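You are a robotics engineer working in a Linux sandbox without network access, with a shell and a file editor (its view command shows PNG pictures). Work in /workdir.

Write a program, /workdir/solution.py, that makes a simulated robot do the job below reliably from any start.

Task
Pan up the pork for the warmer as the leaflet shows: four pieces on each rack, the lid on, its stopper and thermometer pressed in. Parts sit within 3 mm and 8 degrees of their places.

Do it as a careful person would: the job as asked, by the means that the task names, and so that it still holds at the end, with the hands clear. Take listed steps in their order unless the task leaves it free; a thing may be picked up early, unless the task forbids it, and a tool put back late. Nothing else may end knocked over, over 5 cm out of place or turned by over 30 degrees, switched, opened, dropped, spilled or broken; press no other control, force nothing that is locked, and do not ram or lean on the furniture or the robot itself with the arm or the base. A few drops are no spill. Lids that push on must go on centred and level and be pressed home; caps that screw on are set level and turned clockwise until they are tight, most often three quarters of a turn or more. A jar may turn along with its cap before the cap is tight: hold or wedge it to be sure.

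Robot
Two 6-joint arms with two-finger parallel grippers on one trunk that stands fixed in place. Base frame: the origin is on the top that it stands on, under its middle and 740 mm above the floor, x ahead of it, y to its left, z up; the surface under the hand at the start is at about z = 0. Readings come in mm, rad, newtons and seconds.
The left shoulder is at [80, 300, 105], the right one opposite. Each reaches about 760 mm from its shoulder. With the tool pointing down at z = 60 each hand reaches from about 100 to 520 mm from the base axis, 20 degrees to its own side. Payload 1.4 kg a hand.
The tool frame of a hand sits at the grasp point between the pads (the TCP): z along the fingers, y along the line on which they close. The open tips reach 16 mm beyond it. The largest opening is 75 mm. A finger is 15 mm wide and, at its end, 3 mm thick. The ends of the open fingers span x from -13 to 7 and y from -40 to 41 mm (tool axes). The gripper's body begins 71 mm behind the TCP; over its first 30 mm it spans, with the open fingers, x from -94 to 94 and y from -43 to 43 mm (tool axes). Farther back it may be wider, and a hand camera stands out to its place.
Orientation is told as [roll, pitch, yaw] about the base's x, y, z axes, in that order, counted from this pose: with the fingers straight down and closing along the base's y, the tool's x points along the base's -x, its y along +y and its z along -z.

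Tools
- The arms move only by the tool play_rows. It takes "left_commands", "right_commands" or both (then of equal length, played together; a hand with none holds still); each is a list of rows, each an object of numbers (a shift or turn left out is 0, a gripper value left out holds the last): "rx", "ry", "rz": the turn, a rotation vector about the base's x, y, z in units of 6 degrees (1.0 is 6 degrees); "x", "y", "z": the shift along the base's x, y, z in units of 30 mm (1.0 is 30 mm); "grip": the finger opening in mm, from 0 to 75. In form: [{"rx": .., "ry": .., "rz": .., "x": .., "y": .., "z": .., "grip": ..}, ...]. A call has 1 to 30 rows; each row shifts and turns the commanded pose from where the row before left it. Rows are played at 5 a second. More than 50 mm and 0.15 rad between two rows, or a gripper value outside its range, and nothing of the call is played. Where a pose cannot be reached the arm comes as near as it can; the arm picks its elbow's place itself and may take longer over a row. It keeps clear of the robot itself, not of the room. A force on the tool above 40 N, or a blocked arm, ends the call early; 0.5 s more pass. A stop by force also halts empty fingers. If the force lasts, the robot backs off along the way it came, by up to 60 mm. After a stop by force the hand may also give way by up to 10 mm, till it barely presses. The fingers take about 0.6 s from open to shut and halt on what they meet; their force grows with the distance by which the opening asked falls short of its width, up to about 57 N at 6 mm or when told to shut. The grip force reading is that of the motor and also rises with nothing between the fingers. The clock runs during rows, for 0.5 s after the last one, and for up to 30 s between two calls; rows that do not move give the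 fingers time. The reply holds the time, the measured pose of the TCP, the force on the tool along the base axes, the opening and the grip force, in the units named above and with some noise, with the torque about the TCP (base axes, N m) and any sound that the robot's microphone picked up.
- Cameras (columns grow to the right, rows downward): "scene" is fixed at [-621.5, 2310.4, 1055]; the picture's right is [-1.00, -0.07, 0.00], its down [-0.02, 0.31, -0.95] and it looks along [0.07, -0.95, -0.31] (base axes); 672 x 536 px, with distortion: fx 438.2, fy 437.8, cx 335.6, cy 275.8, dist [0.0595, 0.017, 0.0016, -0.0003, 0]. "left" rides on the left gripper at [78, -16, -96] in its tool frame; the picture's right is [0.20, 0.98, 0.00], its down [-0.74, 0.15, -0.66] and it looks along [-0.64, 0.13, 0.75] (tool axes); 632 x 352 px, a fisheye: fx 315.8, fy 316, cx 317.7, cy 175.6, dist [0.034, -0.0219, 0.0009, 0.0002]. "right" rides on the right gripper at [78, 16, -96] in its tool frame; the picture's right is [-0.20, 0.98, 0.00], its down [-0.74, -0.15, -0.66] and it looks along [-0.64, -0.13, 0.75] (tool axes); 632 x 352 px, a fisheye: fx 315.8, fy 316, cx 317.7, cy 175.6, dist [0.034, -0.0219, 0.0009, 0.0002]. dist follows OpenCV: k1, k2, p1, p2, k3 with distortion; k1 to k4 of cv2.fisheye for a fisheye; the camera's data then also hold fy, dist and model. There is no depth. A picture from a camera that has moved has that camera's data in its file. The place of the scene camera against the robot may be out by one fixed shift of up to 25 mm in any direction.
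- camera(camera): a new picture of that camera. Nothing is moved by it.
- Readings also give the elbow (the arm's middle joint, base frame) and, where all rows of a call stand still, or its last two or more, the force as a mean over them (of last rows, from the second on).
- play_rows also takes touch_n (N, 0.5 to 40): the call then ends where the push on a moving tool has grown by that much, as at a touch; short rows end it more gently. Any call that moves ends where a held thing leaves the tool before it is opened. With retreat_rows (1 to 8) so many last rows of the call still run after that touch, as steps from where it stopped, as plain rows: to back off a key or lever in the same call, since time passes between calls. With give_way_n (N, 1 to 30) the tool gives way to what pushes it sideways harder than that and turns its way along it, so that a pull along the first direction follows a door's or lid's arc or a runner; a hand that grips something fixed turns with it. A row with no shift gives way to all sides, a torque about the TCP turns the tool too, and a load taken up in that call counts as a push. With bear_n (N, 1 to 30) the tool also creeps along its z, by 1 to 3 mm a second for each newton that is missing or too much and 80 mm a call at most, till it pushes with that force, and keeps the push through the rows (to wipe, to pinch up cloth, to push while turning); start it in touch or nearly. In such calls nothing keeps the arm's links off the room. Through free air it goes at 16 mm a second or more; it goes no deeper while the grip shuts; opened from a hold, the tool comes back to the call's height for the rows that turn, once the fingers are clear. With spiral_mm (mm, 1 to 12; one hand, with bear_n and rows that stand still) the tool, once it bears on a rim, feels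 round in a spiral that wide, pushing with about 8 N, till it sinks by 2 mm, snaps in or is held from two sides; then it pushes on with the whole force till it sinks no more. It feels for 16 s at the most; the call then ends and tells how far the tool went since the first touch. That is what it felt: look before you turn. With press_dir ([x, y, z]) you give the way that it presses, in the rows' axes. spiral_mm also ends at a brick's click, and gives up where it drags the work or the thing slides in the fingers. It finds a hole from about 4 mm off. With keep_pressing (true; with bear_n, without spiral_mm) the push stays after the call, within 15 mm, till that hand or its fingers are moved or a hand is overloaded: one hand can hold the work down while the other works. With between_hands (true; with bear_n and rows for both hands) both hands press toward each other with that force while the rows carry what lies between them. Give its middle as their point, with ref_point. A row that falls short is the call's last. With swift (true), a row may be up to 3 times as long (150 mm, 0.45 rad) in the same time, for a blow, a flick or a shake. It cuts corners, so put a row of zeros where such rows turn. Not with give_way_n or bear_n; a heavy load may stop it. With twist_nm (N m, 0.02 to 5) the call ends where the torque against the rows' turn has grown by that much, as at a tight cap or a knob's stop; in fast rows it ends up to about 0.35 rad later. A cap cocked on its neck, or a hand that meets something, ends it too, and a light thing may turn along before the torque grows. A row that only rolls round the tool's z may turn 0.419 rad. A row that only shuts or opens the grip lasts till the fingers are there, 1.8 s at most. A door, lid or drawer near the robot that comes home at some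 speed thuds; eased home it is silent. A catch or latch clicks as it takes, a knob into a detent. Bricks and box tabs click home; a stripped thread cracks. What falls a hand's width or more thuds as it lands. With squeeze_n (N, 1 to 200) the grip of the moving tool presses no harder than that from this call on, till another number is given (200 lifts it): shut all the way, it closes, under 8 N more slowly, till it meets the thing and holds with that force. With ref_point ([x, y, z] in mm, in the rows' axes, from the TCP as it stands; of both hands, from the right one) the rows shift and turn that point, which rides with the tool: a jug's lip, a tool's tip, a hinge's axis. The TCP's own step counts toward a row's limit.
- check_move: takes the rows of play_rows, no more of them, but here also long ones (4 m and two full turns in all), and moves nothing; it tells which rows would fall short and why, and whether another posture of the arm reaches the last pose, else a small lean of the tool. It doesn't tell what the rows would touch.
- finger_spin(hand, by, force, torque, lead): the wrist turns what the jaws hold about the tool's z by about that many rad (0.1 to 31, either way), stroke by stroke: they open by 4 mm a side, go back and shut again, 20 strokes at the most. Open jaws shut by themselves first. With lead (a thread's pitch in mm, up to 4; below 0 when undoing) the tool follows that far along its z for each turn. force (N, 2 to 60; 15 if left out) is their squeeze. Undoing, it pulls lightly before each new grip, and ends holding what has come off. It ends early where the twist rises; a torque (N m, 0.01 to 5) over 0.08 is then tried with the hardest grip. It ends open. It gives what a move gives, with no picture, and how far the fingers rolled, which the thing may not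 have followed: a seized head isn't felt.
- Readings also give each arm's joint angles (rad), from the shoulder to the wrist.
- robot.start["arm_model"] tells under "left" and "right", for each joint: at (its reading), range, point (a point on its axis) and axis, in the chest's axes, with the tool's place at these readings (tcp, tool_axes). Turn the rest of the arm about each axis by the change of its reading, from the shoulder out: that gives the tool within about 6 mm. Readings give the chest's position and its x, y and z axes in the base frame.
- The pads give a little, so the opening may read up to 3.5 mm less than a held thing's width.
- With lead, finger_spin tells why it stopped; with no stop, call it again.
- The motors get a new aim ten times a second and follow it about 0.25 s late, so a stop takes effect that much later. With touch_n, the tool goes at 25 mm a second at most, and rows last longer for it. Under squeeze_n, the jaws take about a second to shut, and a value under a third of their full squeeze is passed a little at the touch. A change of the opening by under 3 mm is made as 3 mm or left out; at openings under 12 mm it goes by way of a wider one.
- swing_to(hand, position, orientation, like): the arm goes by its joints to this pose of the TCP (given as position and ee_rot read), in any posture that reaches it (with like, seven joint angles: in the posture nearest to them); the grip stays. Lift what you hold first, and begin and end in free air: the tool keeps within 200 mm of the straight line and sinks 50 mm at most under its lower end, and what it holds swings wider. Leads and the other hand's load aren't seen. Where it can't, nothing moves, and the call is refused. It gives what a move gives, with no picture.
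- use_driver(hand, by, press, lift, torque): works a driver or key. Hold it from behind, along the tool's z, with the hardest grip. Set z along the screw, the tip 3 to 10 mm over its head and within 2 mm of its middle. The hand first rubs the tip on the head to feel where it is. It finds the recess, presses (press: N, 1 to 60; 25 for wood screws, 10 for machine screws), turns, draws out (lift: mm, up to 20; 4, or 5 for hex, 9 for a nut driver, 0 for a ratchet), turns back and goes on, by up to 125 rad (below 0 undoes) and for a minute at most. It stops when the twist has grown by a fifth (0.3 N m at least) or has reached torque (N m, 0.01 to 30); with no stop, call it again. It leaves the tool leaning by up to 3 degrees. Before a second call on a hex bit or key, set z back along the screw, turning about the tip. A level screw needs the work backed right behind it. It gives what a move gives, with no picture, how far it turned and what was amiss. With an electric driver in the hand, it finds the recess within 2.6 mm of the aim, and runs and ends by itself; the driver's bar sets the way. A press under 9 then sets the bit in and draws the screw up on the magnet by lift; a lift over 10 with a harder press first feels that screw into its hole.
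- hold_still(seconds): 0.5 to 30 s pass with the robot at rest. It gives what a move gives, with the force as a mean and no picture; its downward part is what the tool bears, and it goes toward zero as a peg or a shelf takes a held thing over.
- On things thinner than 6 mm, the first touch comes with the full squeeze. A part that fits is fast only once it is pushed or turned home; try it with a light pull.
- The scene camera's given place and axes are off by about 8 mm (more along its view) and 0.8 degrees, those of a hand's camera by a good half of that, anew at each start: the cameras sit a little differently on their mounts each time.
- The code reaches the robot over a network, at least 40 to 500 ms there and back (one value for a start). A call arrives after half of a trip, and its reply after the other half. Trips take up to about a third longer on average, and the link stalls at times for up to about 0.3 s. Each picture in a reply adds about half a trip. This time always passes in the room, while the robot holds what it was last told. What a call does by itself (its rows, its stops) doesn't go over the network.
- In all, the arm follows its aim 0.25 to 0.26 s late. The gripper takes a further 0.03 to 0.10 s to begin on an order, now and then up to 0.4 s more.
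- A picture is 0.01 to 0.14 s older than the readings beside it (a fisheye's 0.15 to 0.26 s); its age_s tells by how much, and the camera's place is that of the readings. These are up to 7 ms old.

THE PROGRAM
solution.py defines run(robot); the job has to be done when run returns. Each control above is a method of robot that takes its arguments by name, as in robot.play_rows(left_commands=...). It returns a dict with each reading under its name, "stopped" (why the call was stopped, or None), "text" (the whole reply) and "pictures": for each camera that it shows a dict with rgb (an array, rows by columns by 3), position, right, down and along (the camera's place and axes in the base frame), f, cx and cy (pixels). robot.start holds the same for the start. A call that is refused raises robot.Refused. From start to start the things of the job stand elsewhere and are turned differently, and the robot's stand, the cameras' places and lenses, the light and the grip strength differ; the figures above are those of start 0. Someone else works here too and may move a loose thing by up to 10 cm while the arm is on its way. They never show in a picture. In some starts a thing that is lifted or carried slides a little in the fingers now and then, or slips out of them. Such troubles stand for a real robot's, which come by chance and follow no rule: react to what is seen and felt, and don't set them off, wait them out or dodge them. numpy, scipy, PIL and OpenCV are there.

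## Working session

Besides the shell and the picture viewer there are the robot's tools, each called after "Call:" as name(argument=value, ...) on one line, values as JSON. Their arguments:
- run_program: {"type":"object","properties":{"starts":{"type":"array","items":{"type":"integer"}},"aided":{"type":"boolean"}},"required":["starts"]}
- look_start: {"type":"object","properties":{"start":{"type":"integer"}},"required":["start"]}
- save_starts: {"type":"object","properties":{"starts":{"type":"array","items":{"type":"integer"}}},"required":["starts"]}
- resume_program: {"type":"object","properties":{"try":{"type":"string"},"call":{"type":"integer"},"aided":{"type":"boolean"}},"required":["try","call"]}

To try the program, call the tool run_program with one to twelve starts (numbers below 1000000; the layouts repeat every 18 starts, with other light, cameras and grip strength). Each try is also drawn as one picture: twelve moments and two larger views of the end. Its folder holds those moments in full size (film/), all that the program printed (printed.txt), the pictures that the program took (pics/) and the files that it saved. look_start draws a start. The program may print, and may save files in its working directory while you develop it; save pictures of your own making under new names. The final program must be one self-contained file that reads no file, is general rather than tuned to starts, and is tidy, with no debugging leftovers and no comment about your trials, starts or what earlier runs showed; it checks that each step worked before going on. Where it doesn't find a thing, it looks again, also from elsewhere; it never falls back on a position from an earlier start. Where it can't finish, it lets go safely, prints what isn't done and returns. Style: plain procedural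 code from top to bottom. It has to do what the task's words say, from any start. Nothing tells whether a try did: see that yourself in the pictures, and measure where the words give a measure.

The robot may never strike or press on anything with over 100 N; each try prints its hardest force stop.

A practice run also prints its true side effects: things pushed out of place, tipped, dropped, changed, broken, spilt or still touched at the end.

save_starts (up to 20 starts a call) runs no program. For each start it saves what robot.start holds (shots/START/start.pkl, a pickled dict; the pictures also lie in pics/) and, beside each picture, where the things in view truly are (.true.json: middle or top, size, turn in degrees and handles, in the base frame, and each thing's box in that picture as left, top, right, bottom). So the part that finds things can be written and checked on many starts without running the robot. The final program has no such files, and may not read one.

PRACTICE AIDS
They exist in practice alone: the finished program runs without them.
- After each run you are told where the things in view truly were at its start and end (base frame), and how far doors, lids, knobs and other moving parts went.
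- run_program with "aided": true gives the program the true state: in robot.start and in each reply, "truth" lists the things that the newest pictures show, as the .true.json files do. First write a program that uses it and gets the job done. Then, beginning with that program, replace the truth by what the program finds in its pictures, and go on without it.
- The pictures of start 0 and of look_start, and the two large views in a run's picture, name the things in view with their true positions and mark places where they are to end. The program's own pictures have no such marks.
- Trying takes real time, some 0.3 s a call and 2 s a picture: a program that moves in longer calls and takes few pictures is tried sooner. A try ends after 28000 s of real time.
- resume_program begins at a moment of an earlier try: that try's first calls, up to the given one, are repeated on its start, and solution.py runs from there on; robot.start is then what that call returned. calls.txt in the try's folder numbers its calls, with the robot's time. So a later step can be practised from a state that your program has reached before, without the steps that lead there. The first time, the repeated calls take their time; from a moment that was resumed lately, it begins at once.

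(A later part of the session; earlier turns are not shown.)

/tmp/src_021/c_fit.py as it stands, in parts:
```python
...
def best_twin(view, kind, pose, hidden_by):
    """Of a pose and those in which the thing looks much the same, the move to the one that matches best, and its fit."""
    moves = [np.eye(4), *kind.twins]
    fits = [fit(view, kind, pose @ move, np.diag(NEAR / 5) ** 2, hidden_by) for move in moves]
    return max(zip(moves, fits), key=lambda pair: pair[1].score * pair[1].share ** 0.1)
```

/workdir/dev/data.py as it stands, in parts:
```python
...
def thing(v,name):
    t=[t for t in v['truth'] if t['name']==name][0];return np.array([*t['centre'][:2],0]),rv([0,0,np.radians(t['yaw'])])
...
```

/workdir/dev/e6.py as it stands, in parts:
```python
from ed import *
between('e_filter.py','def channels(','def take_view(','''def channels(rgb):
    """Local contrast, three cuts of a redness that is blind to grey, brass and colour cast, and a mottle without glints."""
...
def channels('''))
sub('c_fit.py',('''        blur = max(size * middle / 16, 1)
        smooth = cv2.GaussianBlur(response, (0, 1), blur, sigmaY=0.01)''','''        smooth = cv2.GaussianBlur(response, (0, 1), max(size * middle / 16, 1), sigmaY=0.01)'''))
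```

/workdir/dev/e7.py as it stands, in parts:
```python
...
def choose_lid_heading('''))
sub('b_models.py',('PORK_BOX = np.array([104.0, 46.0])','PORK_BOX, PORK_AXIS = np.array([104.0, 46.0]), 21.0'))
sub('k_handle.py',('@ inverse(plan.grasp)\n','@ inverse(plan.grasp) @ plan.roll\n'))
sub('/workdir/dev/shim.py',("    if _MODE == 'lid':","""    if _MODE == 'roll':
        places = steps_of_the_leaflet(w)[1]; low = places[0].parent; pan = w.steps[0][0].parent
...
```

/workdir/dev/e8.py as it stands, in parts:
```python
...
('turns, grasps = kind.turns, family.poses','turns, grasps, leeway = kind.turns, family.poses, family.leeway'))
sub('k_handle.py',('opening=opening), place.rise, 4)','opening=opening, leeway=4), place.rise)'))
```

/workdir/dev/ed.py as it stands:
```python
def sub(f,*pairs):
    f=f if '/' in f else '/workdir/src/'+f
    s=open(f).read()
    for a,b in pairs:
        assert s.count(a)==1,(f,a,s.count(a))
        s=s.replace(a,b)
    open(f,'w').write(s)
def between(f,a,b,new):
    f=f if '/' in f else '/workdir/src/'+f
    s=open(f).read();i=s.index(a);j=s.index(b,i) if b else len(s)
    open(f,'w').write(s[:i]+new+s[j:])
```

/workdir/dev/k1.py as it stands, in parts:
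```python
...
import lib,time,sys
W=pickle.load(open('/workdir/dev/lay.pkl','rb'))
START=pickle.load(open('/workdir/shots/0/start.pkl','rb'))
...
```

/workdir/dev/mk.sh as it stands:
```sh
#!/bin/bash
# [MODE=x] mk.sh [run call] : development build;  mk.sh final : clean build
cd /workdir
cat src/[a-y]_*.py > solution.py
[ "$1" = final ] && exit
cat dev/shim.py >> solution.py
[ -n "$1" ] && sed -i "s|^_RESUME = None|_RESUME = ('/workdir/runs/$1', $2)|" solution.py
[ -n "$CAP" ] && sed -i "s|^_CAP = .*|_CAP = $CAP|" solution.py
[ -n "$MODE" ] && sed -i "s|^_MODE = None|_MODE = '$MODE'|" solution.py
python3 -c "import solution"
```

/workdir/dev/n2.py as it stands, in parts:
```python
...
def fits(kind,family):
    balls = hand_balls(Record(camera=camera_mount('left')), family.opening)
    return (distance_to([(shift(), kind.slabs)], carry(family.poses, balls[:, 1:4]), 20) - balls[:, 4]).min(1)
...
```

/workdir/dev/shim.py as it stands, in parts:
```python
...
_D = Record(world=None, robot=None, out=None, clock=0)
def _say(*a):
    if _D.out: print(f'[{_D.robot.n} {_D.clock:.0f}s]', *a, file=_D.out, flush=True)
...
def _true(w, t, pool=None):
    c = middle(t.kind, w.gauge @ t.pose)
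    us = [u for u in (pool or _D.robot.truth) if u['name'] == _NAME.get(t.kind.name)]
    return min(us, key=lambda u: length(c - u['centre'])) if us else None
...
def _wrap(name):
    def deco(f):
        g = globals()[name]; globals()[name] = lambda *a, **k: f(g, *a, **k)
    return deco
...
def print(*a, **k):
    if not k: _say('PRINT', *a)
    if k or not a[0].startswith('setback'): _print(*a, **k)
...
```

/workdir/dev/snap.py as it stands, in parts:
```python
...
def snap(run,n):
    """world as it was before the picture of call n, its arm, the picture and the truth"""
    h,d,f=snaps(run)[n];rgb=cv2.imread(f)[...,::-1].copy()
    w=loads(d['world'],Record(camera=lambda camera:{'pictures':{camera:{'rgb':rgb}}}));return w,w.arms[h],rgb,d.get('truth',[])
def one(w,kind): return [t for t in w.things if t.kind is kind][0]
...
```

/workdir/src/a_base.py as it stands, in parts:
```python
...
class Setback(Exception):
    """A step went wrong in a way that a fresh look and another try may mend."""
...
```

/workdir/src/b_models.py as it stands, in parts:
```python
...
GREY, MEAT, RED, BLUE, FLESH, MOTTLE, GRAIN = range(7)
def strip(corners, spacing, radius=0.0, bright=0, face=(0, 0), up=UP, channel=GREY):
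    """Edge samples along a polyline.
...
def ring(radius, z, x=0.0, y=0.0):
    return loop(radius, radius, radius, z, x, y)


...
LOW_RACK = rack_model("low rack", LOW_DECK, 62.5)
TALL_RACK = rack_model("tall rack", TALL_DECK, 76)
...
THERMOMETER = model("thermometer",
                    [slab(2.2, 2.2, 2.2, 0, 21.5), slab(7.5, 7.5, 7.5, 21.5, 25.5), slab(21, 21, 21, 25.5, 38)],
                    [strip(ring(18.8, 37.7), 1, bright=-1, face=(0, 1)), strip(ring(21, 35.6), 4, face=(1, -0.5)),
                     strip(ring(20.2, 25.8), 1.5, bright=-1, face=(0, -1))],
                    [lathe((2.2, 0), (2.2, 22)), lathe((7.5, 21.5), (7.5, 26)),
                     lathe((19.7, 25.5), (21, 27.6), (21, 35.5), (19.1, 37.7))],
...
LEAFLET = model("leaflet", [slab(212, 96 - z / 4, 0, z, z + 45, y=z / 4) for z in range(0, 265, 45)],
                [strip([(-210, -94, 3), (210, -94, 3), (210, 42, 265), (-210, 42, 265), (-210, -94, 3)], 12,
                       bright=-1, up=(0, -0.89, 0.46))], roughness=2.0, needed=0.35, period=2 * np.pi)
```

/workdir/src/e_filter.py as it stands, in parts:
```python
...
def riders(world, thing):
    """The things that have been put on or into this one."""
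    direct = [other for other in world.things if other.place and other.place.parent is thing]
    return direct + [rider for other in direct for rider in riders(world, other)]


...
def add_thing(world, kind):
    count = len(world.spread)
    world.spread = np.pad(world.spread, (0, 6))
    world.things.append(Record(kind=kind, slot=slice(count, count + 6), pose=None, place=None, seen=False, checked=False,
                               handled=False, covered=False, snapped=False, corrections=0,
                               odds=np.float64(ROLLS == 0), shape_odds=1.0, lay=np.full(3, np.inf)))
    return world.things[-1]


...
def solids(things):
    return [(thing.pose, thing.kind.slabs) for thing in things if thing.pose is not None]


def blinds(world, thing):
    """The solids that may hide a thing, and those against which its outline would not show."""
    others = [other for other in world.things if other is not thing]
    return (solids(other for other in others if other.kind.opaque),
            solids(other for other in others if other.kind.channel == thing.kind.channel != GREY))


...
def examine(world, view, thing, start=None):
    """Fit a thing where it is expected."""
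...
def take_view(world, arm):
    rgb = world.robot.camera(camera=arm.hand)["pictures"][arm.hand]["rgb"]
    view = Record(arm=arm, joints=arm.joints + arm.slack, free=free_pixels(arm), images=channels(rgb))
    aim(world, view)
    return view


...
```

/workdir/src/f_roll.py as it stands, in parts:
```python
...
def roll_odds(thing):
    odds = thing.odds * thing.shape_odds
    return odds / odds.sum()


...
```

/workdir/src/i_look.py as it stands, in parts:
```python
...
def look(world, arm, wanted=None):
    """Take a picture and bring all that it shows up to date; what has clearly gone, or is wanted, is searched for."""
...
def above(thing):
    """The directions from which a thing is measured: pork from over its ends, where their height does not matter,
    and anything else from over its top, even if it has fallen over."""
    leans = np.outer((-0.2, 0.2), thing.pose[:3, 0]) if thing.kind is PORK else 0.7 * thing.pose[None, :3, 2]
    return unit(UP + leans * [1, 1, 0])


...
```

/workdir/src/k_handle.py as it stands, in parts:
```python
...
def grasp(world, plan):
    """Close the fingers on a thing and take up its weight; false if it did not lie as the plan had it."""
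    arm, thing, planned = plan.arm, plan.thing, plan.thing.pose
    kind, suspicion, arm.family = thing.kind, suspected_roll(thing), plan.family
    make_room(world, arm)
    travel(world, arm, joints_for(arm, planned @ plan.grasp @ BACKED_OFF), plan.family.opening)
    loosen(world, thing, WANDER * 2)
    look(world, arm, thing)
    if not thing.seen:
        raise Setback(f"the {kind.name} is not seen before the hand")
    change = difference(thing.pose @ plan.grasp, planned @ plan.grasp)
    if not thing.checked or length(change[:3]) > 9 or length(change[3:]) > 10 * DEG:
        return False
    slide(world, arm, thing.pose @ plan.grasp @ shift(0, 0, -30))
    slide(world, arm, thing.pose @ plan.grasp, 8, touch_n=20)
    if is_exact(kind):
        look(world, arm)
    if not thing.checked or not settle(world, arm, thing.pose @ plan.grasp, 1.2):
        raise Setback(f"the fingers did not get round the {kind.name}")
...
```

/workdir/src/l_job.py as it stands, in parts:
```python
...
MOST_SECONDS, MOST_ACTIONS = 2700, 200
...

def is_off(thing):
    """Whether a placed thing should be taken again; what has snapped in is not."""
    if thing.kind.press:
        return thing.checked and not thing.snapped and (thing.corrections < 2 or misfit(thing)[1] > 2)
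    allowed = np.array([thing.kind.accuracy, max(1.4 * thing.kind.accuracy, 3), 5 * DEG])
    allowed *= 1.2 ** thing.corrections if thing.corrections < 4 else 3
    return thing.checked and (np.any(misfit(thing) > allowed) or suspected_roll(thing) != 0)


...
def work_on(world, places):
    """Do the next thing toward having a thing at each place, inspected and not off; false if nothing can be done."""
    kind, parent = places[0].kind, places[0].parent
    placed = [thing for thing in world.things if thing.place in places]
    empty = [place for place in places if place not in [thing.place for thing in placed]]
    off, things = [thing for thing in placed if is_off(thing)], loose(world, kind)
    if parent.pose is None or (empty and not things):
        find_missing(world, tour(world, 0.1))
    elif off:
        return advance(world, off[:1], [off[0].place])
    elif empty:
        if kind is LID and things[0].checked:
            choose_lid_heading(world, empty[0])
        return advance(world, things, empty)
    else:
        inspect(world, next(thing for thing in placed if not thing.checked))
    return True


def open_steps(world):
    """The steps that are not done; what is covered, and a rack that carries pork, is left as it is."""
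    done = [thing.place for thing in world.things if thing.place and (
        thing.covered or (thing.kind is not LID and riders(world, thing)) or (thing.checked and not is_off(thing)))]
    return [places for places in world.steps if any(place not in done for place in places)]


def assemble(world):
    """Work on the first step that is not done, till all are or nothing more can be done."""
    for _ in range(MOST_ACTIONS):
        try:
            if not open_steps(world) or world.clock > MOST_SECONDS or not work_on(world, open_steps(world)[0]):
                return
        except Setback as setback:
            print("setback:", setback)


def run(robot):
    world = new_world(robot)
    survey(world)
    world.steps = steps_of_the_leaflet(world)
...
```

```bash
cd /workdir; cat dev/shim.py; cat dev/ed.py
```

```text
# ---- development shim
import pickle as _pk, time as _tm, io as _io, os as _os, traceback as _tb
_RESUME = None
_MODE = None
_CAP = 1500
_KINDS = {k.name: k for k in WANTED}
_NAME = {'pan': 'small roaster pan', 'low rack': 'low pan rack', 'tall rack': 'tall pan rack', 'lid': 'domed pan lid', 'grate': 'cooling grate', 'pork': 'pork piece', 'stopper': 'vent stopper', 'thermometer': 'pan thermometer', 'leaflet': 'leaflet'}
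class _P(_pk.Pickler):
    def persistent_id(s, o):
        if o is Record: return 'Record'
        if isinstance(o, _Proxy): return 'robot'
        if isinstance(o, Record) and hasattr(o, 'slabs'): return o.name
def _dumps(w):
    b = _io.BytesIO(); _P(b).dump(w); return b.getvalue()
def _loads(b, robot=None):
    u = _pk.Unpickler(_io.BytesIO(b)); u.persistent_load = lambda k: Record if k == 'Record' else robot if k == 'robot' else _KINDS[k]; return u.load()
_D = Record(world=None, robot=None, out=None, clock=0)
def _say(*a):
    if _D.out: print(f'[{_D.robot.n} {_D.clock:.0f}s]', *a, file=_D.out, flush=True)
class _Proxy:
    def __init__(s, robot):
        s._r = robot; s.start = robot.start; s.Refused = robot.Refused; s.n = 0; s.truth = []; s.all = []
        s.f = open('log.pkl', 'wb'); s._put('start', {}, robot.start)
    def _put(s, name, args, r):
        d = {k: v for k, v in r.items() if k != 'pictures'}
        d['pictures'] = {h: {k: v for k, v in p.items() if k != 'rgb'} for h, p in r.get('pictures', {}).items()}
        if name == 'camera' and _D.world is not None and hasattr(_D.world, 'table'): d['world'] = _dumps(_D.world)
        if name == 'camera': s.truth = r.get('truth', []); s.all = s.truth + s.all
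        _D.clock = r.get('clock', _D.clock); s.last = d
        _pk.dump((s.n, name, args, d), s.f); s.f.flush()
    def __getattr__(s, name):
        def call(**k):
            s.n += 1
            if _D.clock > _CAP: _say('CAP'); _print('dev cap'); raise SystemExit
            try: r = getattr(s._r, name)(**k)
            except s.Refused as e:
                _say('REFUSED', name, e); raise
            s._put(name, k, r)
            if r.get('stopped') or 'out of reach' in r.get('text', '') or 'heard' in r.get('text', ''): _say('  TEXT', r.get('stopped'), '|', [l for l in r['text'].split('\n') if not l.startswith(('left_', 'right_', 'chest', 'clock', 'left joints', 'right joints', 'stopped'))], [r[h + '_wrist_force'] for h in SIDE if h + '_commands' in k])
            return r
        return call
def _true(w, t, pool=None):
    c = middle(t.kind, w.gauge @ t.pose)
    us = [u for u in (pool or _D.robot.truth) if u['name'] == _NAME.get(t.kind.name)]
    return min(us, key=lambda u: length(c - u['centre'])) if us else None
def _err(w, t, pool=None):
    u = _true(w, t, pool)
    if u is None: return 'no truth'
    p = w.gauge @ t.pose; e = middle(t.kind, p) - u['centre']; dy = ((heading(p) / DEG - u['yaw'] + 90) % 180 - 90) * (t.kind.period > 0)
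    return f"err {(turn(2, -heading(p))[:3, :3] @ e).round(1)} yaw {dy:.1f} tilt {np.arccos(min(p[2, 2], 1)) / DEG:.0f}/{u['tilt']}"
def _true_misfit(w, t):
    u, v = _true(w, t), _true(w, t.place.parent, _D.robot.all)
    if u is None or v is None: return ''
    y = heading(w.gauge @ t.place.parent.pose); y += ((v['yaw'] * DEG - y + np.pi / 2) % np.pi - np.pi / 2) * (abs((v['yaw'] * DEG - y + np.pi / 2) % np.pi - np.pi / 2) > .7 * DEG)
    rel = turn(2, -y)[:3, :3] @ (np.array(u['centre']) - v['centre'])
    return f"TRUE off {(rel[:2] - t.place.offset[:2, 3]).round(1)} z {u['foot_top_z']} yaw {(u['yaw'] - (y + heading(t.place.offset)) / DEG + 90) % 180 - 90:.0f} tilt {u['tilt']}"
def _wrap(name):
    def deco(f):
        g = globals()[name]; globals()[name] = lambda *a, **k: f(g, *a, **k)
    return deco
@_wrap('new_world')
def _(g, robot):
    _D.world = g(robot); _D.world.gauge = np.eye(4)
    if _RESUME:
        f = open(_RESUME[0] + '/log.pkl', 'rb')
        while True:
            n, name, a, d = _pk.load(f)
            if n > _RESUME[1]: break
            if 'world' in d: b = d['world']
            if n == _RESUME[1]: break
        _D.world = _loads(b, robot)
        _D.world.clock = 0
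        for t in _D.world.things: vars(t).setdefault('handled', False)
        if 'left_position' in robot.start: note(_D.world, robot.start)
    return _D.world
@_wrap('steps_of_the_leaflet')
def _(g, w):
    if hasattr(w, 'steps'): return w.steps
    return g(w)[4:] if _MODE in ('lid', 'drop') else g(w)
@_wrap('survey')
def _(g, w):
    if _RESUME: return
    g(w); A, B = [], []
    for t in w.things:
        if t.pose is not None and t.kind in (PAN, GRATE, LOW_RACK, TALL_RACK, LID) and _true(w, t, _D.robot.all): A.append(t.pose[:2, 3]); B.append(_true(w, t, _D.robot.all)['centre'][:2])
    if len(A) > 2:
        A = np.array(A); B = np.array(B); a = A - A.mean(0); b = B - B.mean(0)
        w.gauge = shift(*B.mean(0)) @ turn(2, np.arctan2((a[:, 0] * b[:, 1] - a[:, 1] * b[:, 0]).sum(), (a * b).sum())) @ shift(*-A.mean(0))
    _say('SURVEY cpu %.0f' % _tm.process_time(), [t.kind.name for t in missing(w)])
    for t in w.things:
        if t.pose is not None: _say('   ', t.kind.name, t.pose[:3, 3].round(), round(heading(t.pose) / DEG), _err(w, t, _D.robot.all))
@_wrap('attempt')
def _(g, w, p):
    T = p.thing.pose @ p.grasp; u = _true(w, p.thing, _D.robot.all)
    _say('PLAN', p.arm.hand, p.thing.kind.name, w.things.index(p.thing), p.thing.pose[:3, 3].round(), '->', pose_of(p.place)[:3, 3].round(), ('TIP%+d' % (p.roll / DEG) if p.roll else '' if p.place.parent else 'RELAY'), 'cost %.1f lean %.0f tilt %.0f' % (p.cost, np.arccos(-T[2, 2]) / DEG, np.arcsin(T[2, 1]) / DEG), 'true', u and u['tilt'], 'cpu %.0f' % _tm.process_time())
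    return g(w, p)
@_wrap('clearing')
def _(g, w, t):
    r = g(w, t); _say('CLEARING', t.kind.name, len(r)); return r
@_wrap('note_pinch')
def _(g, arm, t):
    b = roll_odds(t); g(arm, t); _say('  PINCH', arm.opening, (100 * b).round().astype(int), (100 * roll_odds(t)).round().astype(int))
_fits = []
@_wrap('examine')
def _(g, w, v, t, *a):
    f = g(w, v, t, *a); _fits.append((t, f)); return f
@_wrap('refit_grip')
def _(g, w, v, t):
    before = t.grip; r = g(w, v, t); d = difference(t.grip, before); _say('  held', r, d[:3].round(1), (d[3:] / DEG).round(1), _err(w, t)); return r
@_wrap('track_grip')
def _(g, v, t):
    r = g(v, t); d = difference(t.grip @ inverse(t.first_grip), np.eye(4)); _say('  track', r, d[[0, 2]].round(1), round(d[4] / DEG), _err(_D.world, t)); return r
@_wrap('note_mottle')
def _(g, w, arm, t):
    r = g(w, arm, t); _say('  mottle', r, len(t.marks), _err(w, t)); return r
@_wrap('press')
def _(g, w, arm, *a):
    t = arm.held; p = t.pose; n = _D.robot.n; r = g(w, arm, *a); _say('PRESS', r, 'calls', _D.robot.n - n, 'from z %.1f' % p[2, 3], 'moved', (t.pose - p)[:3, 3].round(1)); return r
@_wrap('follow')
def _(g, w, v, t):
    b = t.pose; r = g(w, v, t); _say('  FOLLOW', t.kind.name, w.things.index(t), r, (t.pose - b)[:3, 3].round(1), _err(w, t)); return r
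@_wrap('look')
def _(g, w, arm, wanted=None):
    _fits.clear(); v = g(w, arm, wanted)
    _say('  look', ' '.join(f"{t.kind.name[:3]}{'' if f.good else '!'}:{f.share:.1f}/{f.score:.2f}/{f.surprise:.0f}" for t, f in _fits if f.share > .15), '|', wanted and f'{wanted.kind.name} {wanted.seen} {_err(w, wanted)}')
    return v
@_wrap('settle')
def _(g, w, arm, tool, *a):
    e0 = difference(tool_pose(arm), tool); n = _D.robot.n; r = g(w, arm, tool, *a); e = difference(tool_pose(arm), tool)
    _say('  settle', _D.robot.n - n, '' if r else 'BLOCKED', e0[:3].round(1), e[:3].round(1), '%.1f deg' % (length(e[3:]) / DEG), _D.robot.last.get(arm.hand + '_wrist_force')); return r
@_wrap('grip')
def _(g, w, arm, *a):
    g(w, arm, *a); _say('  grip', a, arm.opening, _D.robot.last[arm.hand + '_grip_force'])
@_wrap('release')
def _(g, w, arm, *a):
    t = arm.held; g(w, arm, *a)
    if t.place: _say('PLACED', t.kind.name, (misfit(t) / [1, 1, DEG]).round(1), _true_misfit(w, t))
@_wrap('inspect')
def _(g, w, t):
    b = _err(w, t, _D.robot.all[:0]); g(w, t)
    if t.pose is not None: _say('INSPECT', t.kind.name, w.things.index(t), b, '=>', _err(w, t), *(((misfit(t) / [1, 1, DEG]).round(1), _true_misfit(w, t)) if t.place else ()))
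@_wrap('measure_pork')
def _(g, w, v, t):
    r = g(w, v, t); _say('  MEASURE', (inverse(t.pose) @ v.camera)[:3, 3].round(), (100 * roll_odds(t)).round().astype(int)); return r
@_wrap('find_hole')
def _(g, w, arm, place):
    t = arm.held; n = _D.robot.n; g(w, arm, place); _say('HOLE', t.kind.name, 'calls', _D.robot.n - n, 'h %.1f' % (t.pose[2, 3] - pose_of(place)[2, 3]))
@_wrap('choose_rest')
def _(g, w, views, t):
    r = g(w, views, t); _say('  REST', t.kind.name, _err(w, t)); return r
@_wrap('choose_lid_heading')
def _(g, w, seat):
    g(w, seat); _say('HEADING', round(heading(seat.offset) / DEG), 'cpu %.0f' % _tm.process_time())
@_wrap('set_down')
def _(g, w, plan, close_by):
    t = plan.thing
    if _MODE == 'drop' and t.kind.press and not hasattr(t, '_dropped'):
        t._dropped = True; arm = plan.arm
        travel(w, arm, joints_for(arm, shift(*w.random.uniform(-50, 50, 2), 20) @ tool_pose(arm)))
        _say('DROP', t.kind.name); grip(w, arm, plan.family.width + 10); grip(w, arm, 0)
    return g(w, plan, close_by)
@_wrap('recover')
def _(g, *a):
    _say('RECOVER', _tb.format_exc().strip().split('\n')[-1]); return g(*a)
@_wrap('best_twin')
def _(g, v, k, p, h):
    r = g(v, k, p, h)
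    if _D.world and hasattr(_D.world, 'table') and not np.allclose(r[0], np.eye(4)): _say('  TWIN', k.name, r[0][:2, 3], round(r[1].score, 2))
    return r
_print = print
def print(*a, **k):
    if not k: _say('PRINT', *a)
    if k or not a[0].startswith('setback'): _print(*a, **k)
_run = run
def run(robot):
    np.set_printoptions(precision=2, suppress=True, linewidth=200)
    t = _tm.time(); _D.robot = _Proxy(robot); _D.out = open('dev.txt', 'w')
    try: _run(_D.robot)
    except SystemExit: pass
    except BaseException: _say(_tb.format_exc()); raise
    _say('END real %.0f s, cpu %.0f s' % (_tm.time() - t, _tm.process_time()))
def sub(f,*pairs):
    f=f if '/' in f else '/workdir/src/'+f
    s=open(f).read()
    for a,b in pairs:
        assert s.count(a)==1,(f,a,s.count(a))
        s=s.replace(a,b)
    open(f,'w').write(s)
def between(f,a,b,new):
    f=f if '/' in f else '/workdir/src/'+f
    s=open(f).read();i=s.index(a);j=s.index(b,i) if b else len(s)
    open(f,'w').write(s[:i]+new+s[j:])
```

```bash
cd /workdir; cp -r src /tmp/src_021b; cat > /tmp/e1.py <<'EOF'
import sys; sys.path.insert(0,'/workdir/dev')
from ed import *
sub('e_filter.py',
('''    others = [other for other in world.things if other is not thing]
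    return (solids(other for other in others if other.kind.opaque),
            solids(other for other in others if other.kind.channel == thing.kind.channel != GREY))
''','''    others, is_rack = [other for other in world.things if other is not thing], thing.kind in (LOW_RACK, TALL_RACK)
    return (solids(other for other in others if other.kind.opaque),
            solids(other for other in others
                   if other.kind.channel == thing.kind.channel != GREY or (is_rack and other.kind is LEAFLET)))
'''),
('handled=False, covered=False, snapped=False, corrections=0,','handled=False, covered=False, snapped=False, corrections=0, misses=0,'))
sub('c_fit.py',
('''    return max(zip(moves, fits), key=lambda pair: pair[1].score * pair[1].share ** 0.1)
''','''    best = np.argmax([found.score * found.share ** 0.1 + 0.04 * (found is fits[0]) for found in fits])
    return moves[best], fits[best]
'''))
sub('k_handle.py',
('''    look(world, arm, thing)
    if not thing.seen:
        raise Setback(f"the {kind.name} is not seen before the hand")
    change =''','''    has_to_show = thing.misses < 2
    look(world, arm, thing if has_to_show else None)
    thing.misses = thing.misses + 1 if has_to_show and not thing.seen else 0
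    if thing.misses:
        raise Setback(f"the {kind.name} is not seen before the hand")
    change ='''),
('''    """Close the fingers on a thing and take up its weight; false if it did not lie as the plan had it."""
''','''    """Close the fingers on a thing and take up its weight; false if it did not lie as the plan had it.

    A thing that shows from above but has twice not shown from the grasp is taken as it was measured from above.
    """
'''))
sub('l_job.py',
('''def is_off(thing):
    """Whether a placed thing should be taken again; what has snapped in is not."""''','''def is_off(world, thing):
    """Whether a placed thing should be taken again: not if it has snapped in, and less readily if it carries others."""'''),
('''    allowed *= 1.2 ** thing.corrections if thing.corrections < 4 else 3
''','''    allowed *= 1.2 ** (thing.corrections + 2 * bool(riders(world, thing))) if thing.corrections < 4 else 3
'''),
('if is_off(thing)], loose','if is_off(world, thing)], loose'),
('not is_off(thing)))]','not is_off(world, thing)))]'))
sub('/workdir/dev/shim.py',
('''        for t in _D.world.things: vars(t).setdefault('handled', False)
''','''        for t in _D.world.things: vars(t).setdefault('handled', False); vars(t).setdefault('misses', 0); vars(t).setdefault('shape_odds', 1.0)
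'''),
('''@_wrap('find_hole')''','''@_wrap('note_shape')
def _(g, w, vs, t):
    g(w, vs, t); u = _true(w, t); _say('  SHAPE', w.things.index(t), (100 * roll_odds(t)).round().astype(int), 'true', u and u['tilt'])
@_wrap('find_hole')'''))
EOF
python3 /tmp/e1.py; grep -n "is_off" dev/*.py src/*.py; dev/mk.sh 021_start55 845; cat dev/f.sh; dev/f.sh 021_start55 820 880 200; sed -n 840,852p runs/021_start55/calls.txt
```

```text
src/l_job.py:26:def is_off(world, thing):
src/l_job.py:58:    off, things = [thing for thing in placed if is_off(world, thing)], loose(world, kind)
src/l_job.py:75:        thing.covered or (thing.kind is not LID and riders(world, thing)) or (thing.checked and not is_off(world, thing)))]
#!/bin/bash
# f.sh run lo hi [width]
awk -v a=$2 -v b=$3 '{n=substr($1,2)+0; if(n>=a&&n<=b)print}' /workdir/runs/$1/dev.txt | cut -c1-${4:-200}
[822 1405s]   look lid:0.6/0.43/3 sto:0.9/0.89/0 the:1.0/0.66/1 hol:1.0/0.72/14 | stopper True err [ 3.8 -3.2  0.3] yaw 0.0 tilt 0/0
[822 1405s] PLACED stopper [0.6 0.  0.4] TRUE off [-0.5  0.8] z [125.0, 154.0] yaw 44 tilt 0
[825 1414s]   look lid:0.6/0.47/2 sto:1.0/0.96/2 | lid True err [-5.1 -1.2 -0.7] yaw -0.1 tilt 0/0
[827 1421s]   look lid:0.5/0.76/3 sto:0.9/0.89/1 | lid True err [-4.9 -1.4 -0.7] yaw -0.3 tilt 0/0
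[827 1421s] INSPECT lid 4 err [-5.1 -1.4 -0.7] yaw -0.2 tilt 0/0 => err [-4.9 -1.4 -0.7] yaw -0.3 tilt 0/0 [1.4 0.  0.7] TRUE off [2. 1.] z [55.0, 168.0] yaw -0 tilt 0
[829 1427s]   look lid:0.5/0.77/7 sto:1.0/0.97/3 the:0.2/0.44/1 | stopper True err [ 4.7 -2.6  0.3] yaw 0.0 tilt 0/0
[829 1427s] INSPECT stopper 15 err [ 4.3 -2.7  0.2] yaw 0.0 tilt 0/0 => err [ 4.7 -2.6  0.3] yaw 0.0 tilt 0/0 [0.8 0.  0.5] TRUE off [-0.5  0.9] z [125.0, 154.0] yaw 44 tilt 0
[831 1431s]   look the:1.0/0.58/1 hol:0.2/0.75/0 | thermometer True err [ 1.6 -3.5  1.7] yaw -0.0 tilt 5/0
[833 1434s]   look the:1.0/0.75/13 | thermometer True err [ 1.5 -3.4  1.7] yaw -0.0 tilt 4/0
[833 1434s]   REST thermometer err [ 1.7 -3.4  1.7] yaw -0.0 tilt 4/0
[833 1434s] INSPECT thermometer 16 err [ 1.2 -3.4  1.8] yaw -0.0 tilt 5/0 => err [ 1.7 -3.4  1.7] yaw -0.0 tilt 4/0
[833 1434s] PLAN left thermometer 16 [575. 104.   2.] -> [319. 318. 112.]  cost 1.6 lean 34 tilt 4 true 0 cpu 174
[835 1443s]   look gra:0.8/0.60/8 the:1.0/0.75/17 hol:0.7/0.67/0 | thermometer True err [ 1.6 -2.6  1.4] yaw -0.0 tilt 4/0
[838 1448s]   look gra:0.7/0.46/14 the:1.0/0.67/15 hol:0.5/0.57/3 | None
[842 1453s]   settle 4  [-1.2 -2.   0.8] [0.2 0.3 1.7] 0.2 deg [0.5, 0.9, 0.2]
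[843 1455s]   grip (0, 200) 40.2 50.6
[845 1458s]   TEXT stopped in row 6 (left hand): the held thing left the tool; the commanded pose is now the measured one | [] [[-0.9, -0.3, -0.9]]
[845 1458s] PRINT setback: the left arm was stopped: stopped in row 6 (left hand): the held thing left the tool; the commanded pose is now the measured one
[845 1458s] RECOVER <run_path>.Setback: the left arm was stopped: stopped in row 6 (left hand): the held thing left the tool; the commanded pose is now the measured one
[847 1460s]   grip (58,) 57.4 0.1
[849 1464s]   FOLLOW thermometer 16 True [-25.8 -47.   -4.9] err [ 3.8 -0.3 -5. ] yaw -0.0 tilt 4/180
[849 1464s]   look the!:1.0/0.02/2 the:0.4/0.70/9 | thermometer True err [ 3.8 -0.3 -5. ] yaw -0.0 tilt 4/180
[851 1466s]   FOLLOW thermometer 16 True [-8.9  8.7 -6.4] err [ -5.5   7.2 -11.4] yaw -0.0 tilt 1/180
[851 1466s]   look the!:1.0/0.10/22 hol:0.4/0.54/2 the:1.0/0.51/6 | thermometer True err [ -5.5   7.2 -11.4] yaw -0.0 tilt 1/180
[851 1466s]   REST thermometer err [ -5.1   6.7 -12.5] yaw -0.0 tilt 1/180
[851 1466s] INSPECT thermometer 16 err [ 4.8 -2.6  0. ] yaw -0.0 tilt 0/0 => err [ -5.1   6.7 -12.5] yaw -0.0 tilt 1/180
[851 1466s] PLAN left thermometer 16 [543.  66. -12.] -> [319. 318. 112.]  cost 1.9 lean 27 tilt -0 true 180 cpu 178
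[853 1476s]   FOLLOW thermometer 16 True [ -4.1 -15.4  -5.5] err [ -9.6  -9.  -18. ] yaw -0.0 tilt 1/180
[853 1476s]   look the!:1.0/0.04/3 hol:0.6/0.78/9 the:1.0/0.51/15 | thermometer True err [ -9.6  -9.  -18. ] yaw -0.0 tilt 1/180
[855 1480s]   FOLLOW thermometer 16 True [12.3  5.5  6.4] err [  2.2  -3.7 -11.7] yaw -0.0 tilt 2/180
[855 1480s]   look the!:1.0/-0.01/14 hol:0.3/0.55/3 the:1.0/0.53/9 | thermometer True err [  2.2  -3.7 -11.7] yaw -0.0 tilt 2/180
[857 1484s]   FOLLOW thermometer 16 True [-7.6 -7.  -4.7] err [ -4.7 -10.5 -16.4] yaw -0.0 tilt 0/180
[857 1484s]   look the!:1.0/0.10/6 hol:0.2/0.80/1 the:1.0/0.56/12 | thermometer True err [ -4.7 -10.5 -16.4] yaw -0.0 tilt 0/180
[857 1484s]   REST thermometer err [ -2.   -6.8 -20.3] yaw -0.0 tilt 0/180
[857 1484s] INSPECT thermometer 16 err [ -9.6  -9.  -18. ] yaw -0.0 tilt 1/180 => err [ -2.   -6.8 -20.3] yaw -0.0 tilt 0/180
[857 1484s] PLAN left thermometer 16 [546.  53. -20.] -> [319. 318. 112.]  cost 4.1 lean 28 tilt -0 true 180 cpu 186
[859 1494s]   look gra:0.6/0.76/10 the:1.0/0.41/27 hol:0.8/0.40/3 | thermometer True err [ -1.1  -2.9 -23.2] yaw -0.0 tilt 1/180
[862 1498s]   look gra:0.3/0.53/11 the!:1.0/0.32/17 hol:0.6/0.61/9 | None
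[862 1498s]   settle 0  [-0.9  0.  -1. ] [-0.9  0.  -1. ] 0.3 deg None
[863 1500s]   grip (0, 200) 39.9 51.3
[867 1508s]   held True [ 2.3 -0.4  1.2] [ 0.4  1.6 -0.2] err [ -2.7  -2.5 -24.9] yaw -0.0 tilt 2/179
[867 1508s]   look lid:0.5/0.62/3 sto:0.9/0.88/0 | lid True err [-4.8 -1.1 -0.5] yaw 0.2 tilt 0/0
[867 1508s]   settle 0  [-0.  -1.4 -0.2] [-0.  -1.4 -0.2] 1.8 deg None
[869 1510s]   held True [ 0.7  0.1 -0.5] [-0.1  0.7  0.2] err [ -2.4  -2.1 -25.6] yaw -0.0 tilt 1/180
[869 1510s]   look lid:0.5/0.52/1 sto:0.8/0.89/0 | None
[871 1513s]   settle 2  [-0.1 -0.  -1. ] [0.7 0.1 0.2] 0.2 deg [0.5, 0.0, -0.2]
[873 1515s]   settle 2  [0.7 0.1 0.2] [-0.  -0.  -0.4] 0.3 deg [0.4, 0.3, -0.6]
[875 1518s] HOLE thermometer calls 4 h 4.7
840 1450.5 s play_rows
841 1451.8 s play_rows
842 1453.1 s play_rows
843 1454.7 s play_rows
844 1456.0 s play_rows
845 1457.7 s play_rows
846 1458.9 s hold_still
847 1460.4 s play_rows
848 1463.8 s play_rows
849 1464.0 s camera
850 1466.5 s play_rows
851 1466.7 s camera
852 1475.6 s play_rows
```

```bash
cd /workdir; CAP=2300 dev/mk.sh 021_start55 847
```

```text
(no output)
```

Call:
resume_program(try="021_start55", call=847, aided=true)

```text
start 55: the program ran to its end; ended at 1536 s after 14 calls; force stops 0; side effects: none; picture: runs/022_start55/film.png
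truly, at the start (base frame, mm): small roaster pan middle [317.0, 250.0, 30.0], turned -90.0 degrees; low pan rack middle [176.0, 571.0, 21.0], turned 155.0 degrees; tall pan rack middle [437.0, 587.0, 47.0], turned -88.0 degrees; pork piece middle [180.0, 18.0, 20.0], turned -90.0 degrees; pork piece middle [274.0, -62.0, 38.0], turned -4.0 degrees; pork piece middle [401.0, -198.0, 38.0], turned -146.0 degrees; pork piece middle [231.0, -313.0, 22.0], turned -23.0 degrees; pork piece middle [385.0, 43.0, 38.0], turned -17.0 degrees; pork piece middle [634.0, 5.0, 20.0], turned -145.0 degrees; pork piece middle [397.0, -99.0, 38.0], turned 9.0 degrees; pork piece middle [359.0, -311.0, 20.0], turned -96.0 degrees; domed pan lid middle [596.0, 309.0, 57.0], turned -179.0 degrees; vent stopper middle [507.0, -172.0, 15.0], turned -7.0 degrees; pan thermometer middle [572.0, 112.0, 19.0], turned 47.0 degrees; cooling grate middle [342.0, -100.0, 9.0], turned -90.0 degrees; leaflet middle [631.0, 645.0, 133.0], turned -91.0 degrees
truly, at the end (base frame, mm): small roaster pan middle [317.0, 250.0, 30.0], turned -90.0 degrees; domed pan lid middle [316.0, 252.0, 112.0], turned 90.0 degrees; pan thermometer middle [548.0, 64.0, 19.0], turned -98.0 degrees
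not done: thermometer on the lid
```

```bash
cd /workdir; cut -c1-220 runs/022_start55/dev.txt
```

```text
[0 1460s] PLAN left thermometer 16 [575. 105.   1.] -> [319. 318. 112.]  cost 1.6 lean 34 tilt 3 true None cpu 2
[2 1463s]   FOLLOW thermometer 16 True [-24.7 -48.7  33.6] err [ 2.4 -4.5 -3. ] yaw -0.0 tilt 178/180
[2 1463s]   look gra:0.8/0.59/6 the!:1.0/0.01/8 hol:0.7/0.58/0 the:1.0/0.45/2 | thermometer True err [ 2.4 -4.5 -3. ] yaw -0.0 tilt 178/180
[4 1480s]   look the:1.0/0.67/2 hol:0.7/0.64/4 | thermometer True err [ 2.5 -3.4 -2.6] yaw -0.0 tilt 178/180
[6 1483s]   look gra:0.3/0.89/5 the:1.0/0.56/3 hol:1.0/0.68/3 | thermometer True err [ 2.8 -3.2 -2.3] yaw -0.0 tilt 179/180
[6 1483s]   REST thermometer err [ 2.9 -3.  -2.3] yaw -0.0 tilt 179/180
[6 1483s] INSPECT thermometer 16 err [ 2.4 -4.5 -3. ] yaw -0.0 tilt 178/180 => err [ 2.9 -3.  -2.3] yaw -0.0 tilt 179/180
[6 1483s] PLAN left thermometer 16 [551.  57.  36.] -> [506. 218.  16.] RELAY cost 20.4 lean 46 tilt 0 true 180 cpu 34
[8 1505s]   FOLLOW thermometer 16 False [0. 0. 0.] err [ 2.9 -3.  -2.3] yaw -0.0 tilt 179/180
[8 1505s]   look gra!:0.8/0.34/10 the!:1.0/0.26/6 hol:0.7/0.54/5 | thermometer False err [ 2.9 -3.  -2.3] yaw -0.0 tilt 179/180
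[8 1505s] PRINT setback: the thermometer is not seen before the hand
[8 1505s] RECOVER <run_path>.Setback: the thermometer is not seen before the hand
[9 1506s]   grip (54,) 53.5 0.0
[11 1510s]   look the:1.0/0.74/0 hol:0.7/0.57/3 | thermometer True err [ 2.9 -2.6 -2.8] yaw -0.0 tilt 179/180
[13 1513s]   look gra:0.3/0.89/1 the:1.0/0.58/1 hol:0.7/0.59/1 | thermometer True err [ 3.2 -2.8 -1.8] yaw -0.0 tilt 179/180
[13 1513s]   REST thermometer err [ 3.1 -2.7 -1.9] yaw -0.0 tilt 179/180
[13 1513s] INSPECT thermometer 16 err [ 2.9 -3.  -2.3] yaw -0.0 tilt 179/180 => err [ 3.1 -2.7 -1.9] yaw -0.0 tilt 179/180
[13 1513s] CLEARING thermometer 0
[13 1513s] PRINT not done: thermometer on the lid
[14 1536s] END real 89 s, cpu 53 s
```

```bash
cd /workdir; cat dev/snap.py; OMP_NUM_THREADS=1 python3 dev/snap.py thermometer 022_start55 8 11 13 2>&1 | tail -5; ls runs/022_start55/pics | head
```

```text
from lib import *
import io
_KINDS={k.name:k for k in WANTED}
NAME={'pan':'small roaster pan','low rack':'low pan rack','tall rack':'tall pan rack','lid':'domed pan lid','grate':'cooling grate','pork':'pork piece','stopper':'vent stopper','thermometer':'pan thermometer','leaflet':'leaflet'}
def loads(b,robot=None):
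    u=pickle.Unpickler(io.BytesIO(b));u.persistent_load=lambda k:Record if k=='Record' else robot if k=='robot' else _KINDS[k];return u.load()
_R={}
def snaps(run):
    if run not in _R:
        L=[e for e in entries('/workdir/runs/'+run) if e[1]=='camera' and e[2]['camera']!='scene'];files=pics('/workdir/runs/'+run)
        files=files[len(files)-len(L):]
        _R[run]={n:(a['camera'],d,f) for (n,_,a,d),f in zip(L,files) if 'world' in d}
    return _R[run]
def snap(run,n):
    """world as it was before the picture of call n, its arm, the picture and the truth"""
    h,d,f=snaps(run)[n];rgb=cv2.imread(f)[...,::-1].copy()
    w=loads(d['world'],Record(camera=lambda camera:{'pictures':{camera:{'rgb':rgb}}}));return w,w.arms[h],rgb,d.get('truth',[])
def one(w,kind): return [t for t in w.things if t.kind is kind][0]
def true_of(w,t,T):
    us=[u for u in T if u['name']==NAME.get(t.kind.name)];c=middle(t.kind,w.gauge@t.pose)
    return min(us,key=lambda u:length(c-u['centre'])) if us else None
def label(im,s): cv2.putText(im,str(s),(5,im.shape[0]-8),0,.7,(0,255,255),2);return im
if __name__=='__main__':
    import sys
    kinds=[_KINDS[k.replace('_',' ')] for k in sys.argv[1].split(',')];ims=[]
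    for a in sys.argv[2:]:
        if 'start' in a: run=a;continue
        w,arm,rgb,T=snap(run,int(a));v=look(w,arm);aim(w,v);sets=[]
        for t in w.things:
            if t.kind in kinds and t.pose is not None:
                f=fit(v,t.kind,t.pose,np.diag([.3,.3,.3,.002,.002,.002])**2,blinds(w,t))
                if hasattr(f,'edges'): sets.append((f.edges,f.found))
        ims.append(label(show(rgb,sets,v.camera,1.5),a))
    grid(ims,2)
909_left.json
909_left.png
911_left.json
911_left.png
913_left.json
913_left.png
916_left.json
916_left.png
919_left.json
919_left.png
```

View /workdir/v/a.jpg

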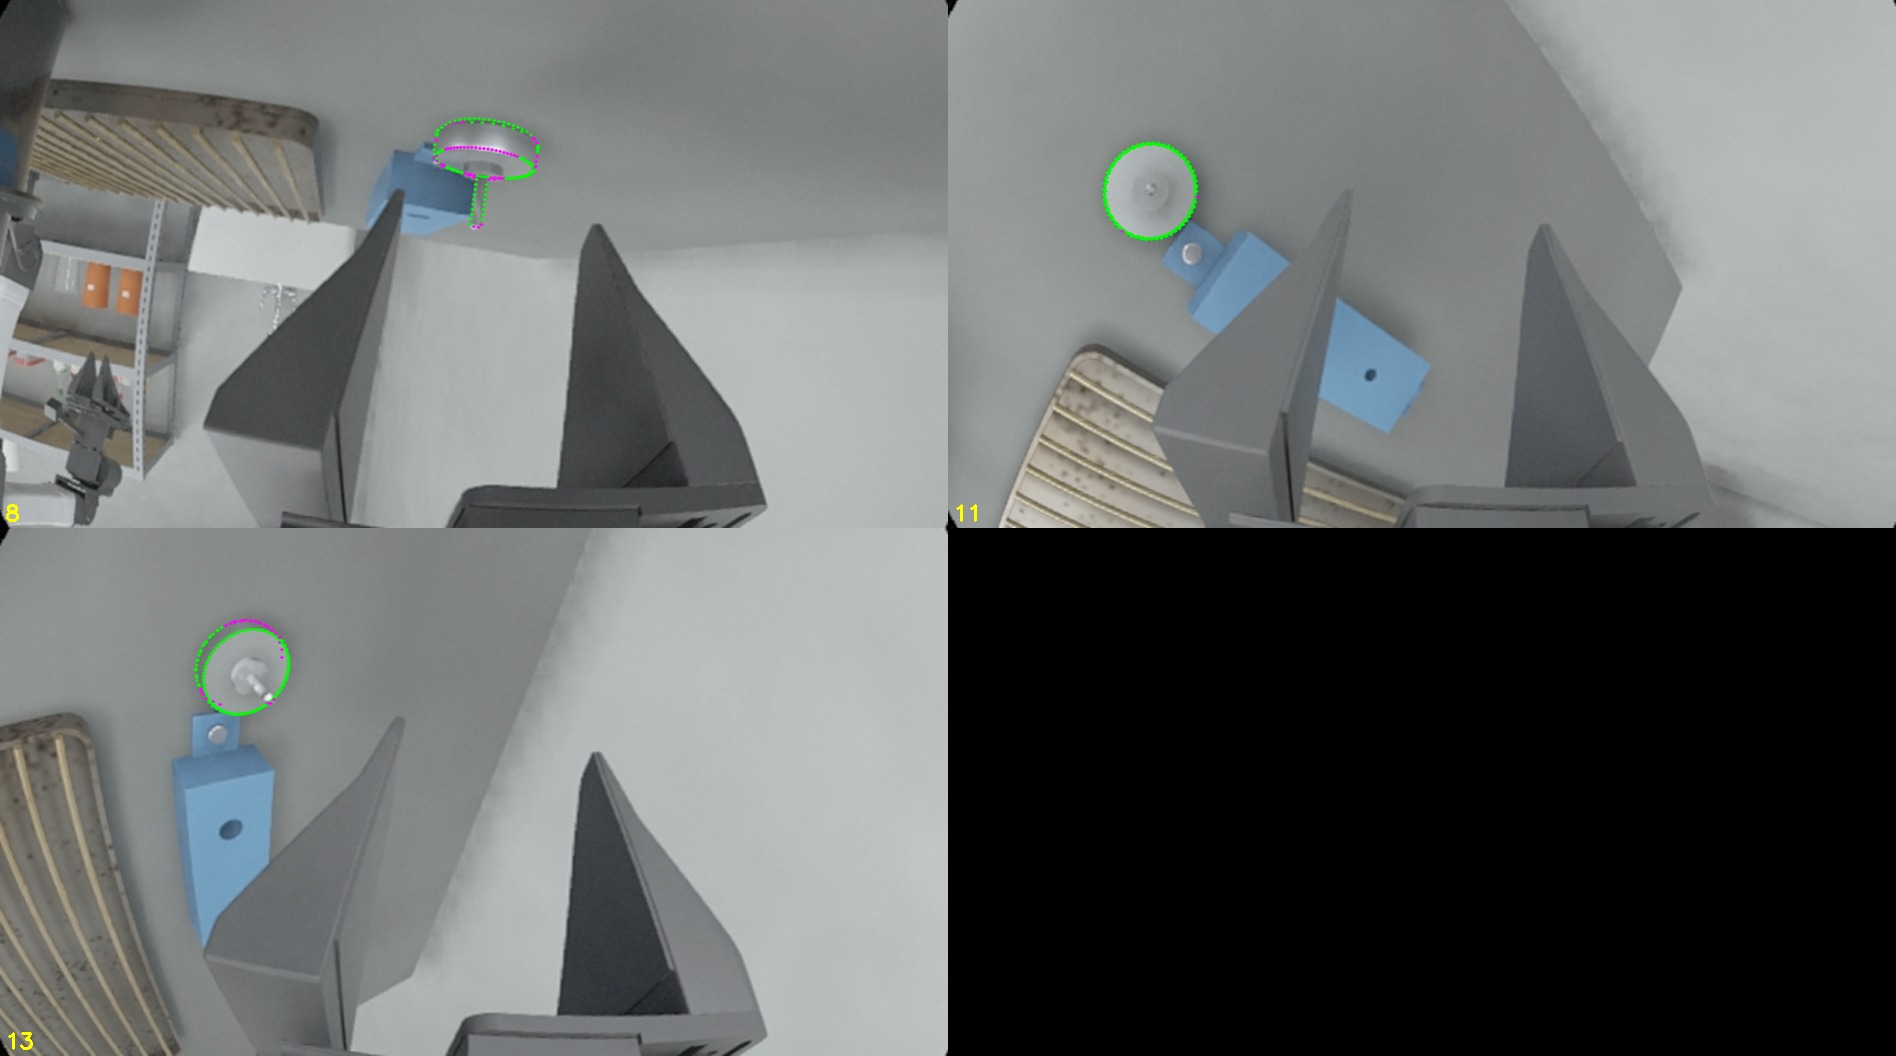

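```bash
cd /workdir; cat > /tmp/e1.py <<'EOF'
import sys; sys.path.insert(0,'/workdir/dev')
from ed import *
sub('b_models.py',('strip(ring(20.2, 25.8), 1.5, bright=-1, face=(0, -1))','strip(ring(20.2, 25.8), 1.5, bright=-1, face=(-0.7, -1))'))
between('l_job.py','def assemble(world):','def run(robot):','''def assemble(world):
    """Work on the first step that is not done, till all are or several searches for a plan have found none."""
    vain_searches = 0
    for _ in range(MOST_ACTIONS):
        if not open_steps(world) or world.clock > MOST_SECONDS or vain_searches == 6:
            return
        try:
            vain_searches = 0 if work_on(world, open_steps(world)[0]) else vain_searches + 1
        except Setback as setback:
            print("setback:", setback)


''')
EOF
python3 /tmp/e1.py; cat dev/lib.py | head -30; cat > dev/n5.py <<'EOF'
from snap import *
for n in (8,11,13):
    w,arm,rgb,T=snap('022_start55',n);v=take_view(w,arm);t=one(w,THERMOMETER)
    f=examine(w,v,t);print(n,f.score,f.share,f.surprise)
EOF
OMP_NUM_THREADS=1 python3 dev/n5.py; CAP=2300 dev/mk.sh 021_start55 847
```

```text
import glob as _g
for _f in sorted(_g.glob('/workdir/src/[a-y]_*.py')): exec(compile(open(_f).read(),_f,'exec'))
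from logs import *
def show(rgb,sets,camera,sc=2,gamma=.6):
    im=cv2.resize((255*(rgb[...,::-1]/255)**gamma).astype(np.uint8),None,fx=sc,fy=sc,interpolation=cv2.INTER_CUBIC)
    for P,good in sets:
        for u,g in zip(project(carry(inverse(camera),P[:,:3])),np.broadcast_to(good,len(P))):
            cv2.circle(im,tuple(np.round(((u+.5)*sc-.5)*8).astype(int).tolist()),8,(0,255,0) if g>.4 else (255,0,255),-1,cv2.LINE_AA,3)
    return im
def grey(rgb): return cv2.GaussianBlur(np.log(rgb.astype(np.float32).mean(2)+12),(0,0),.7)
def bundle(items,build,G,sig,iters=(2.,1.5,1.,.8,.7),prior=None,verbose=True):
    """items: records with view,pose,spread,key; refine shape parameters G with a free pose per item"""
    keys=[k for k in G if sig.get(k,sig.get('*'))];G=dict(G);G0=dict(G);S=np.array([sig.get(k,sig.get('*')) for k in keys])
    for it in items: it.pose0=it.pose.copy()
    for width in iters:
        H=np.diag(1/S**2.);g=-np.array([G[k]-G0[k] for k in keys])/S**2.;back=[];sc=[];cache={}
        for it in items:
            if it.key not in cache:
                E0=build(G,it.key);D=[]
                for k in keys:
                    E=build({**G,k:G[k]+1e-3},it.key);D.append((E[:,:3]-E0[:,:3])/1e-3 if len(E)==len(E0) else E0[:,:3]*0)
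                cache[it.key]=E0,np.array(D)
            E0,D=cache[it.key];E=edges_of(Record(edges=E0,bodies=[]),it.pose,it.view.camera);seen=in_sight(it.view,E,getattr(it,'screens',()))
            if seen.sum()<12: continue
            st,J=profiles(it.view,E[seen],it.pose[:3,3],np.ceil(3*width));off,wt=peaks(st)
            b=wt*np.exp(-.5*(off/width)**2);tot=b.sum(1);tr=tot/(tot+.15);y=(b*off).sum(1)/(tot+1e-9);it.edges=E[seen];it.found=b.max(1);it.seen=seen;sc.append(it.found.mean())
            K=np.einsum('kni,ni->nk',D[:,seen]@it.pose[:3,:3].T,J[:,:3]);F=np.linalg.inv(it.spread)
            A=np.linalg.inv(F+J.T@(J*tr[:,None]));B=J.T@(K*tr[:,None]);a=J.T@(tr*y)-F@difference(it.pose,it.pose0)
            H+=K.T@(K*tr[:,None])-B.T@A@B;g+=K.T@(tr*y)-B.T@A@a;back.append((it,A,B,a))
        d=np.linalg.solve(H,g)*1.3
8 0.34935025514977325 1.0 3.4601596873588467
11 0.7337757624784986 1.0 0.32217608149281146
13 0.58588592107739 1.0 0.5596824204826679
```

Call:
resume_program(try="021_start55", call=847, aided=true)

```text
start 55: the program ran to its end; ended at 1621 s after 70 calls; force stops 0; side effects: none; picture: runs/023_start55/film.png
truly, at the start (base frame, mm): small roaster pan middle [317.0, 250.0, 30.0], turned -90.0 degrees; low pan rack middle [176.0, 571.0, 21.0], turned 155.0 degrees; tall pan rack middle [437.0, 587.0, 47.0], turned -88.0 degrees; pork piece middle [180.0, 18.0, 20.0], turned -90.0 degrees; pork piece middle [274.0, -62.0, 38.0], turned -4.0 degrees; pork piece middle [401.0, -198.0, 38.0], turned -146.0 degrees; pork piece middle [231.0, -313.0, 22.0], turned -23.0 degrees; pork piece middle [385.0, 43.0, 38.0], turned -17.0 degrees; pork piece middle [634.0, 5.0, 20.0], turned -145.0 degrees; pork piece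 middle [397.0, -99.0, 38.0], turned 9.0 degrees; pork piece middle [359.0, -311.0, 20.0], turned -96.0 degrees; domed pan lid middle [596.0, 309.0, 57.0], turned -179.0 degrees; vent stopper middle [507.0, -172.0, 15.0], turned -7.0 degrees; pan thermometer middle [572.0, 112.0, 19.0], turned 47.0 degrees; cooling grate middle [342.0, -100.0, 9.0], turned -90.0 degrees; leaflet middle [631.0, 645.0, 133.0], turned -91.0 degrees
truly, at the end (base frame, mm): small roaster pan middle [317.0, 250.0, 30.0], turned -90.0 degrees; domed pan lid middle [315.0, 252.0, 112.0], turned 90.0 degrees; vent stopper middle [315.0, 179.0, 140.0], turned -46.0 degrees; pan thermometer middle [315.0, 326.0, 132.0], turned 37.0 degrees
```

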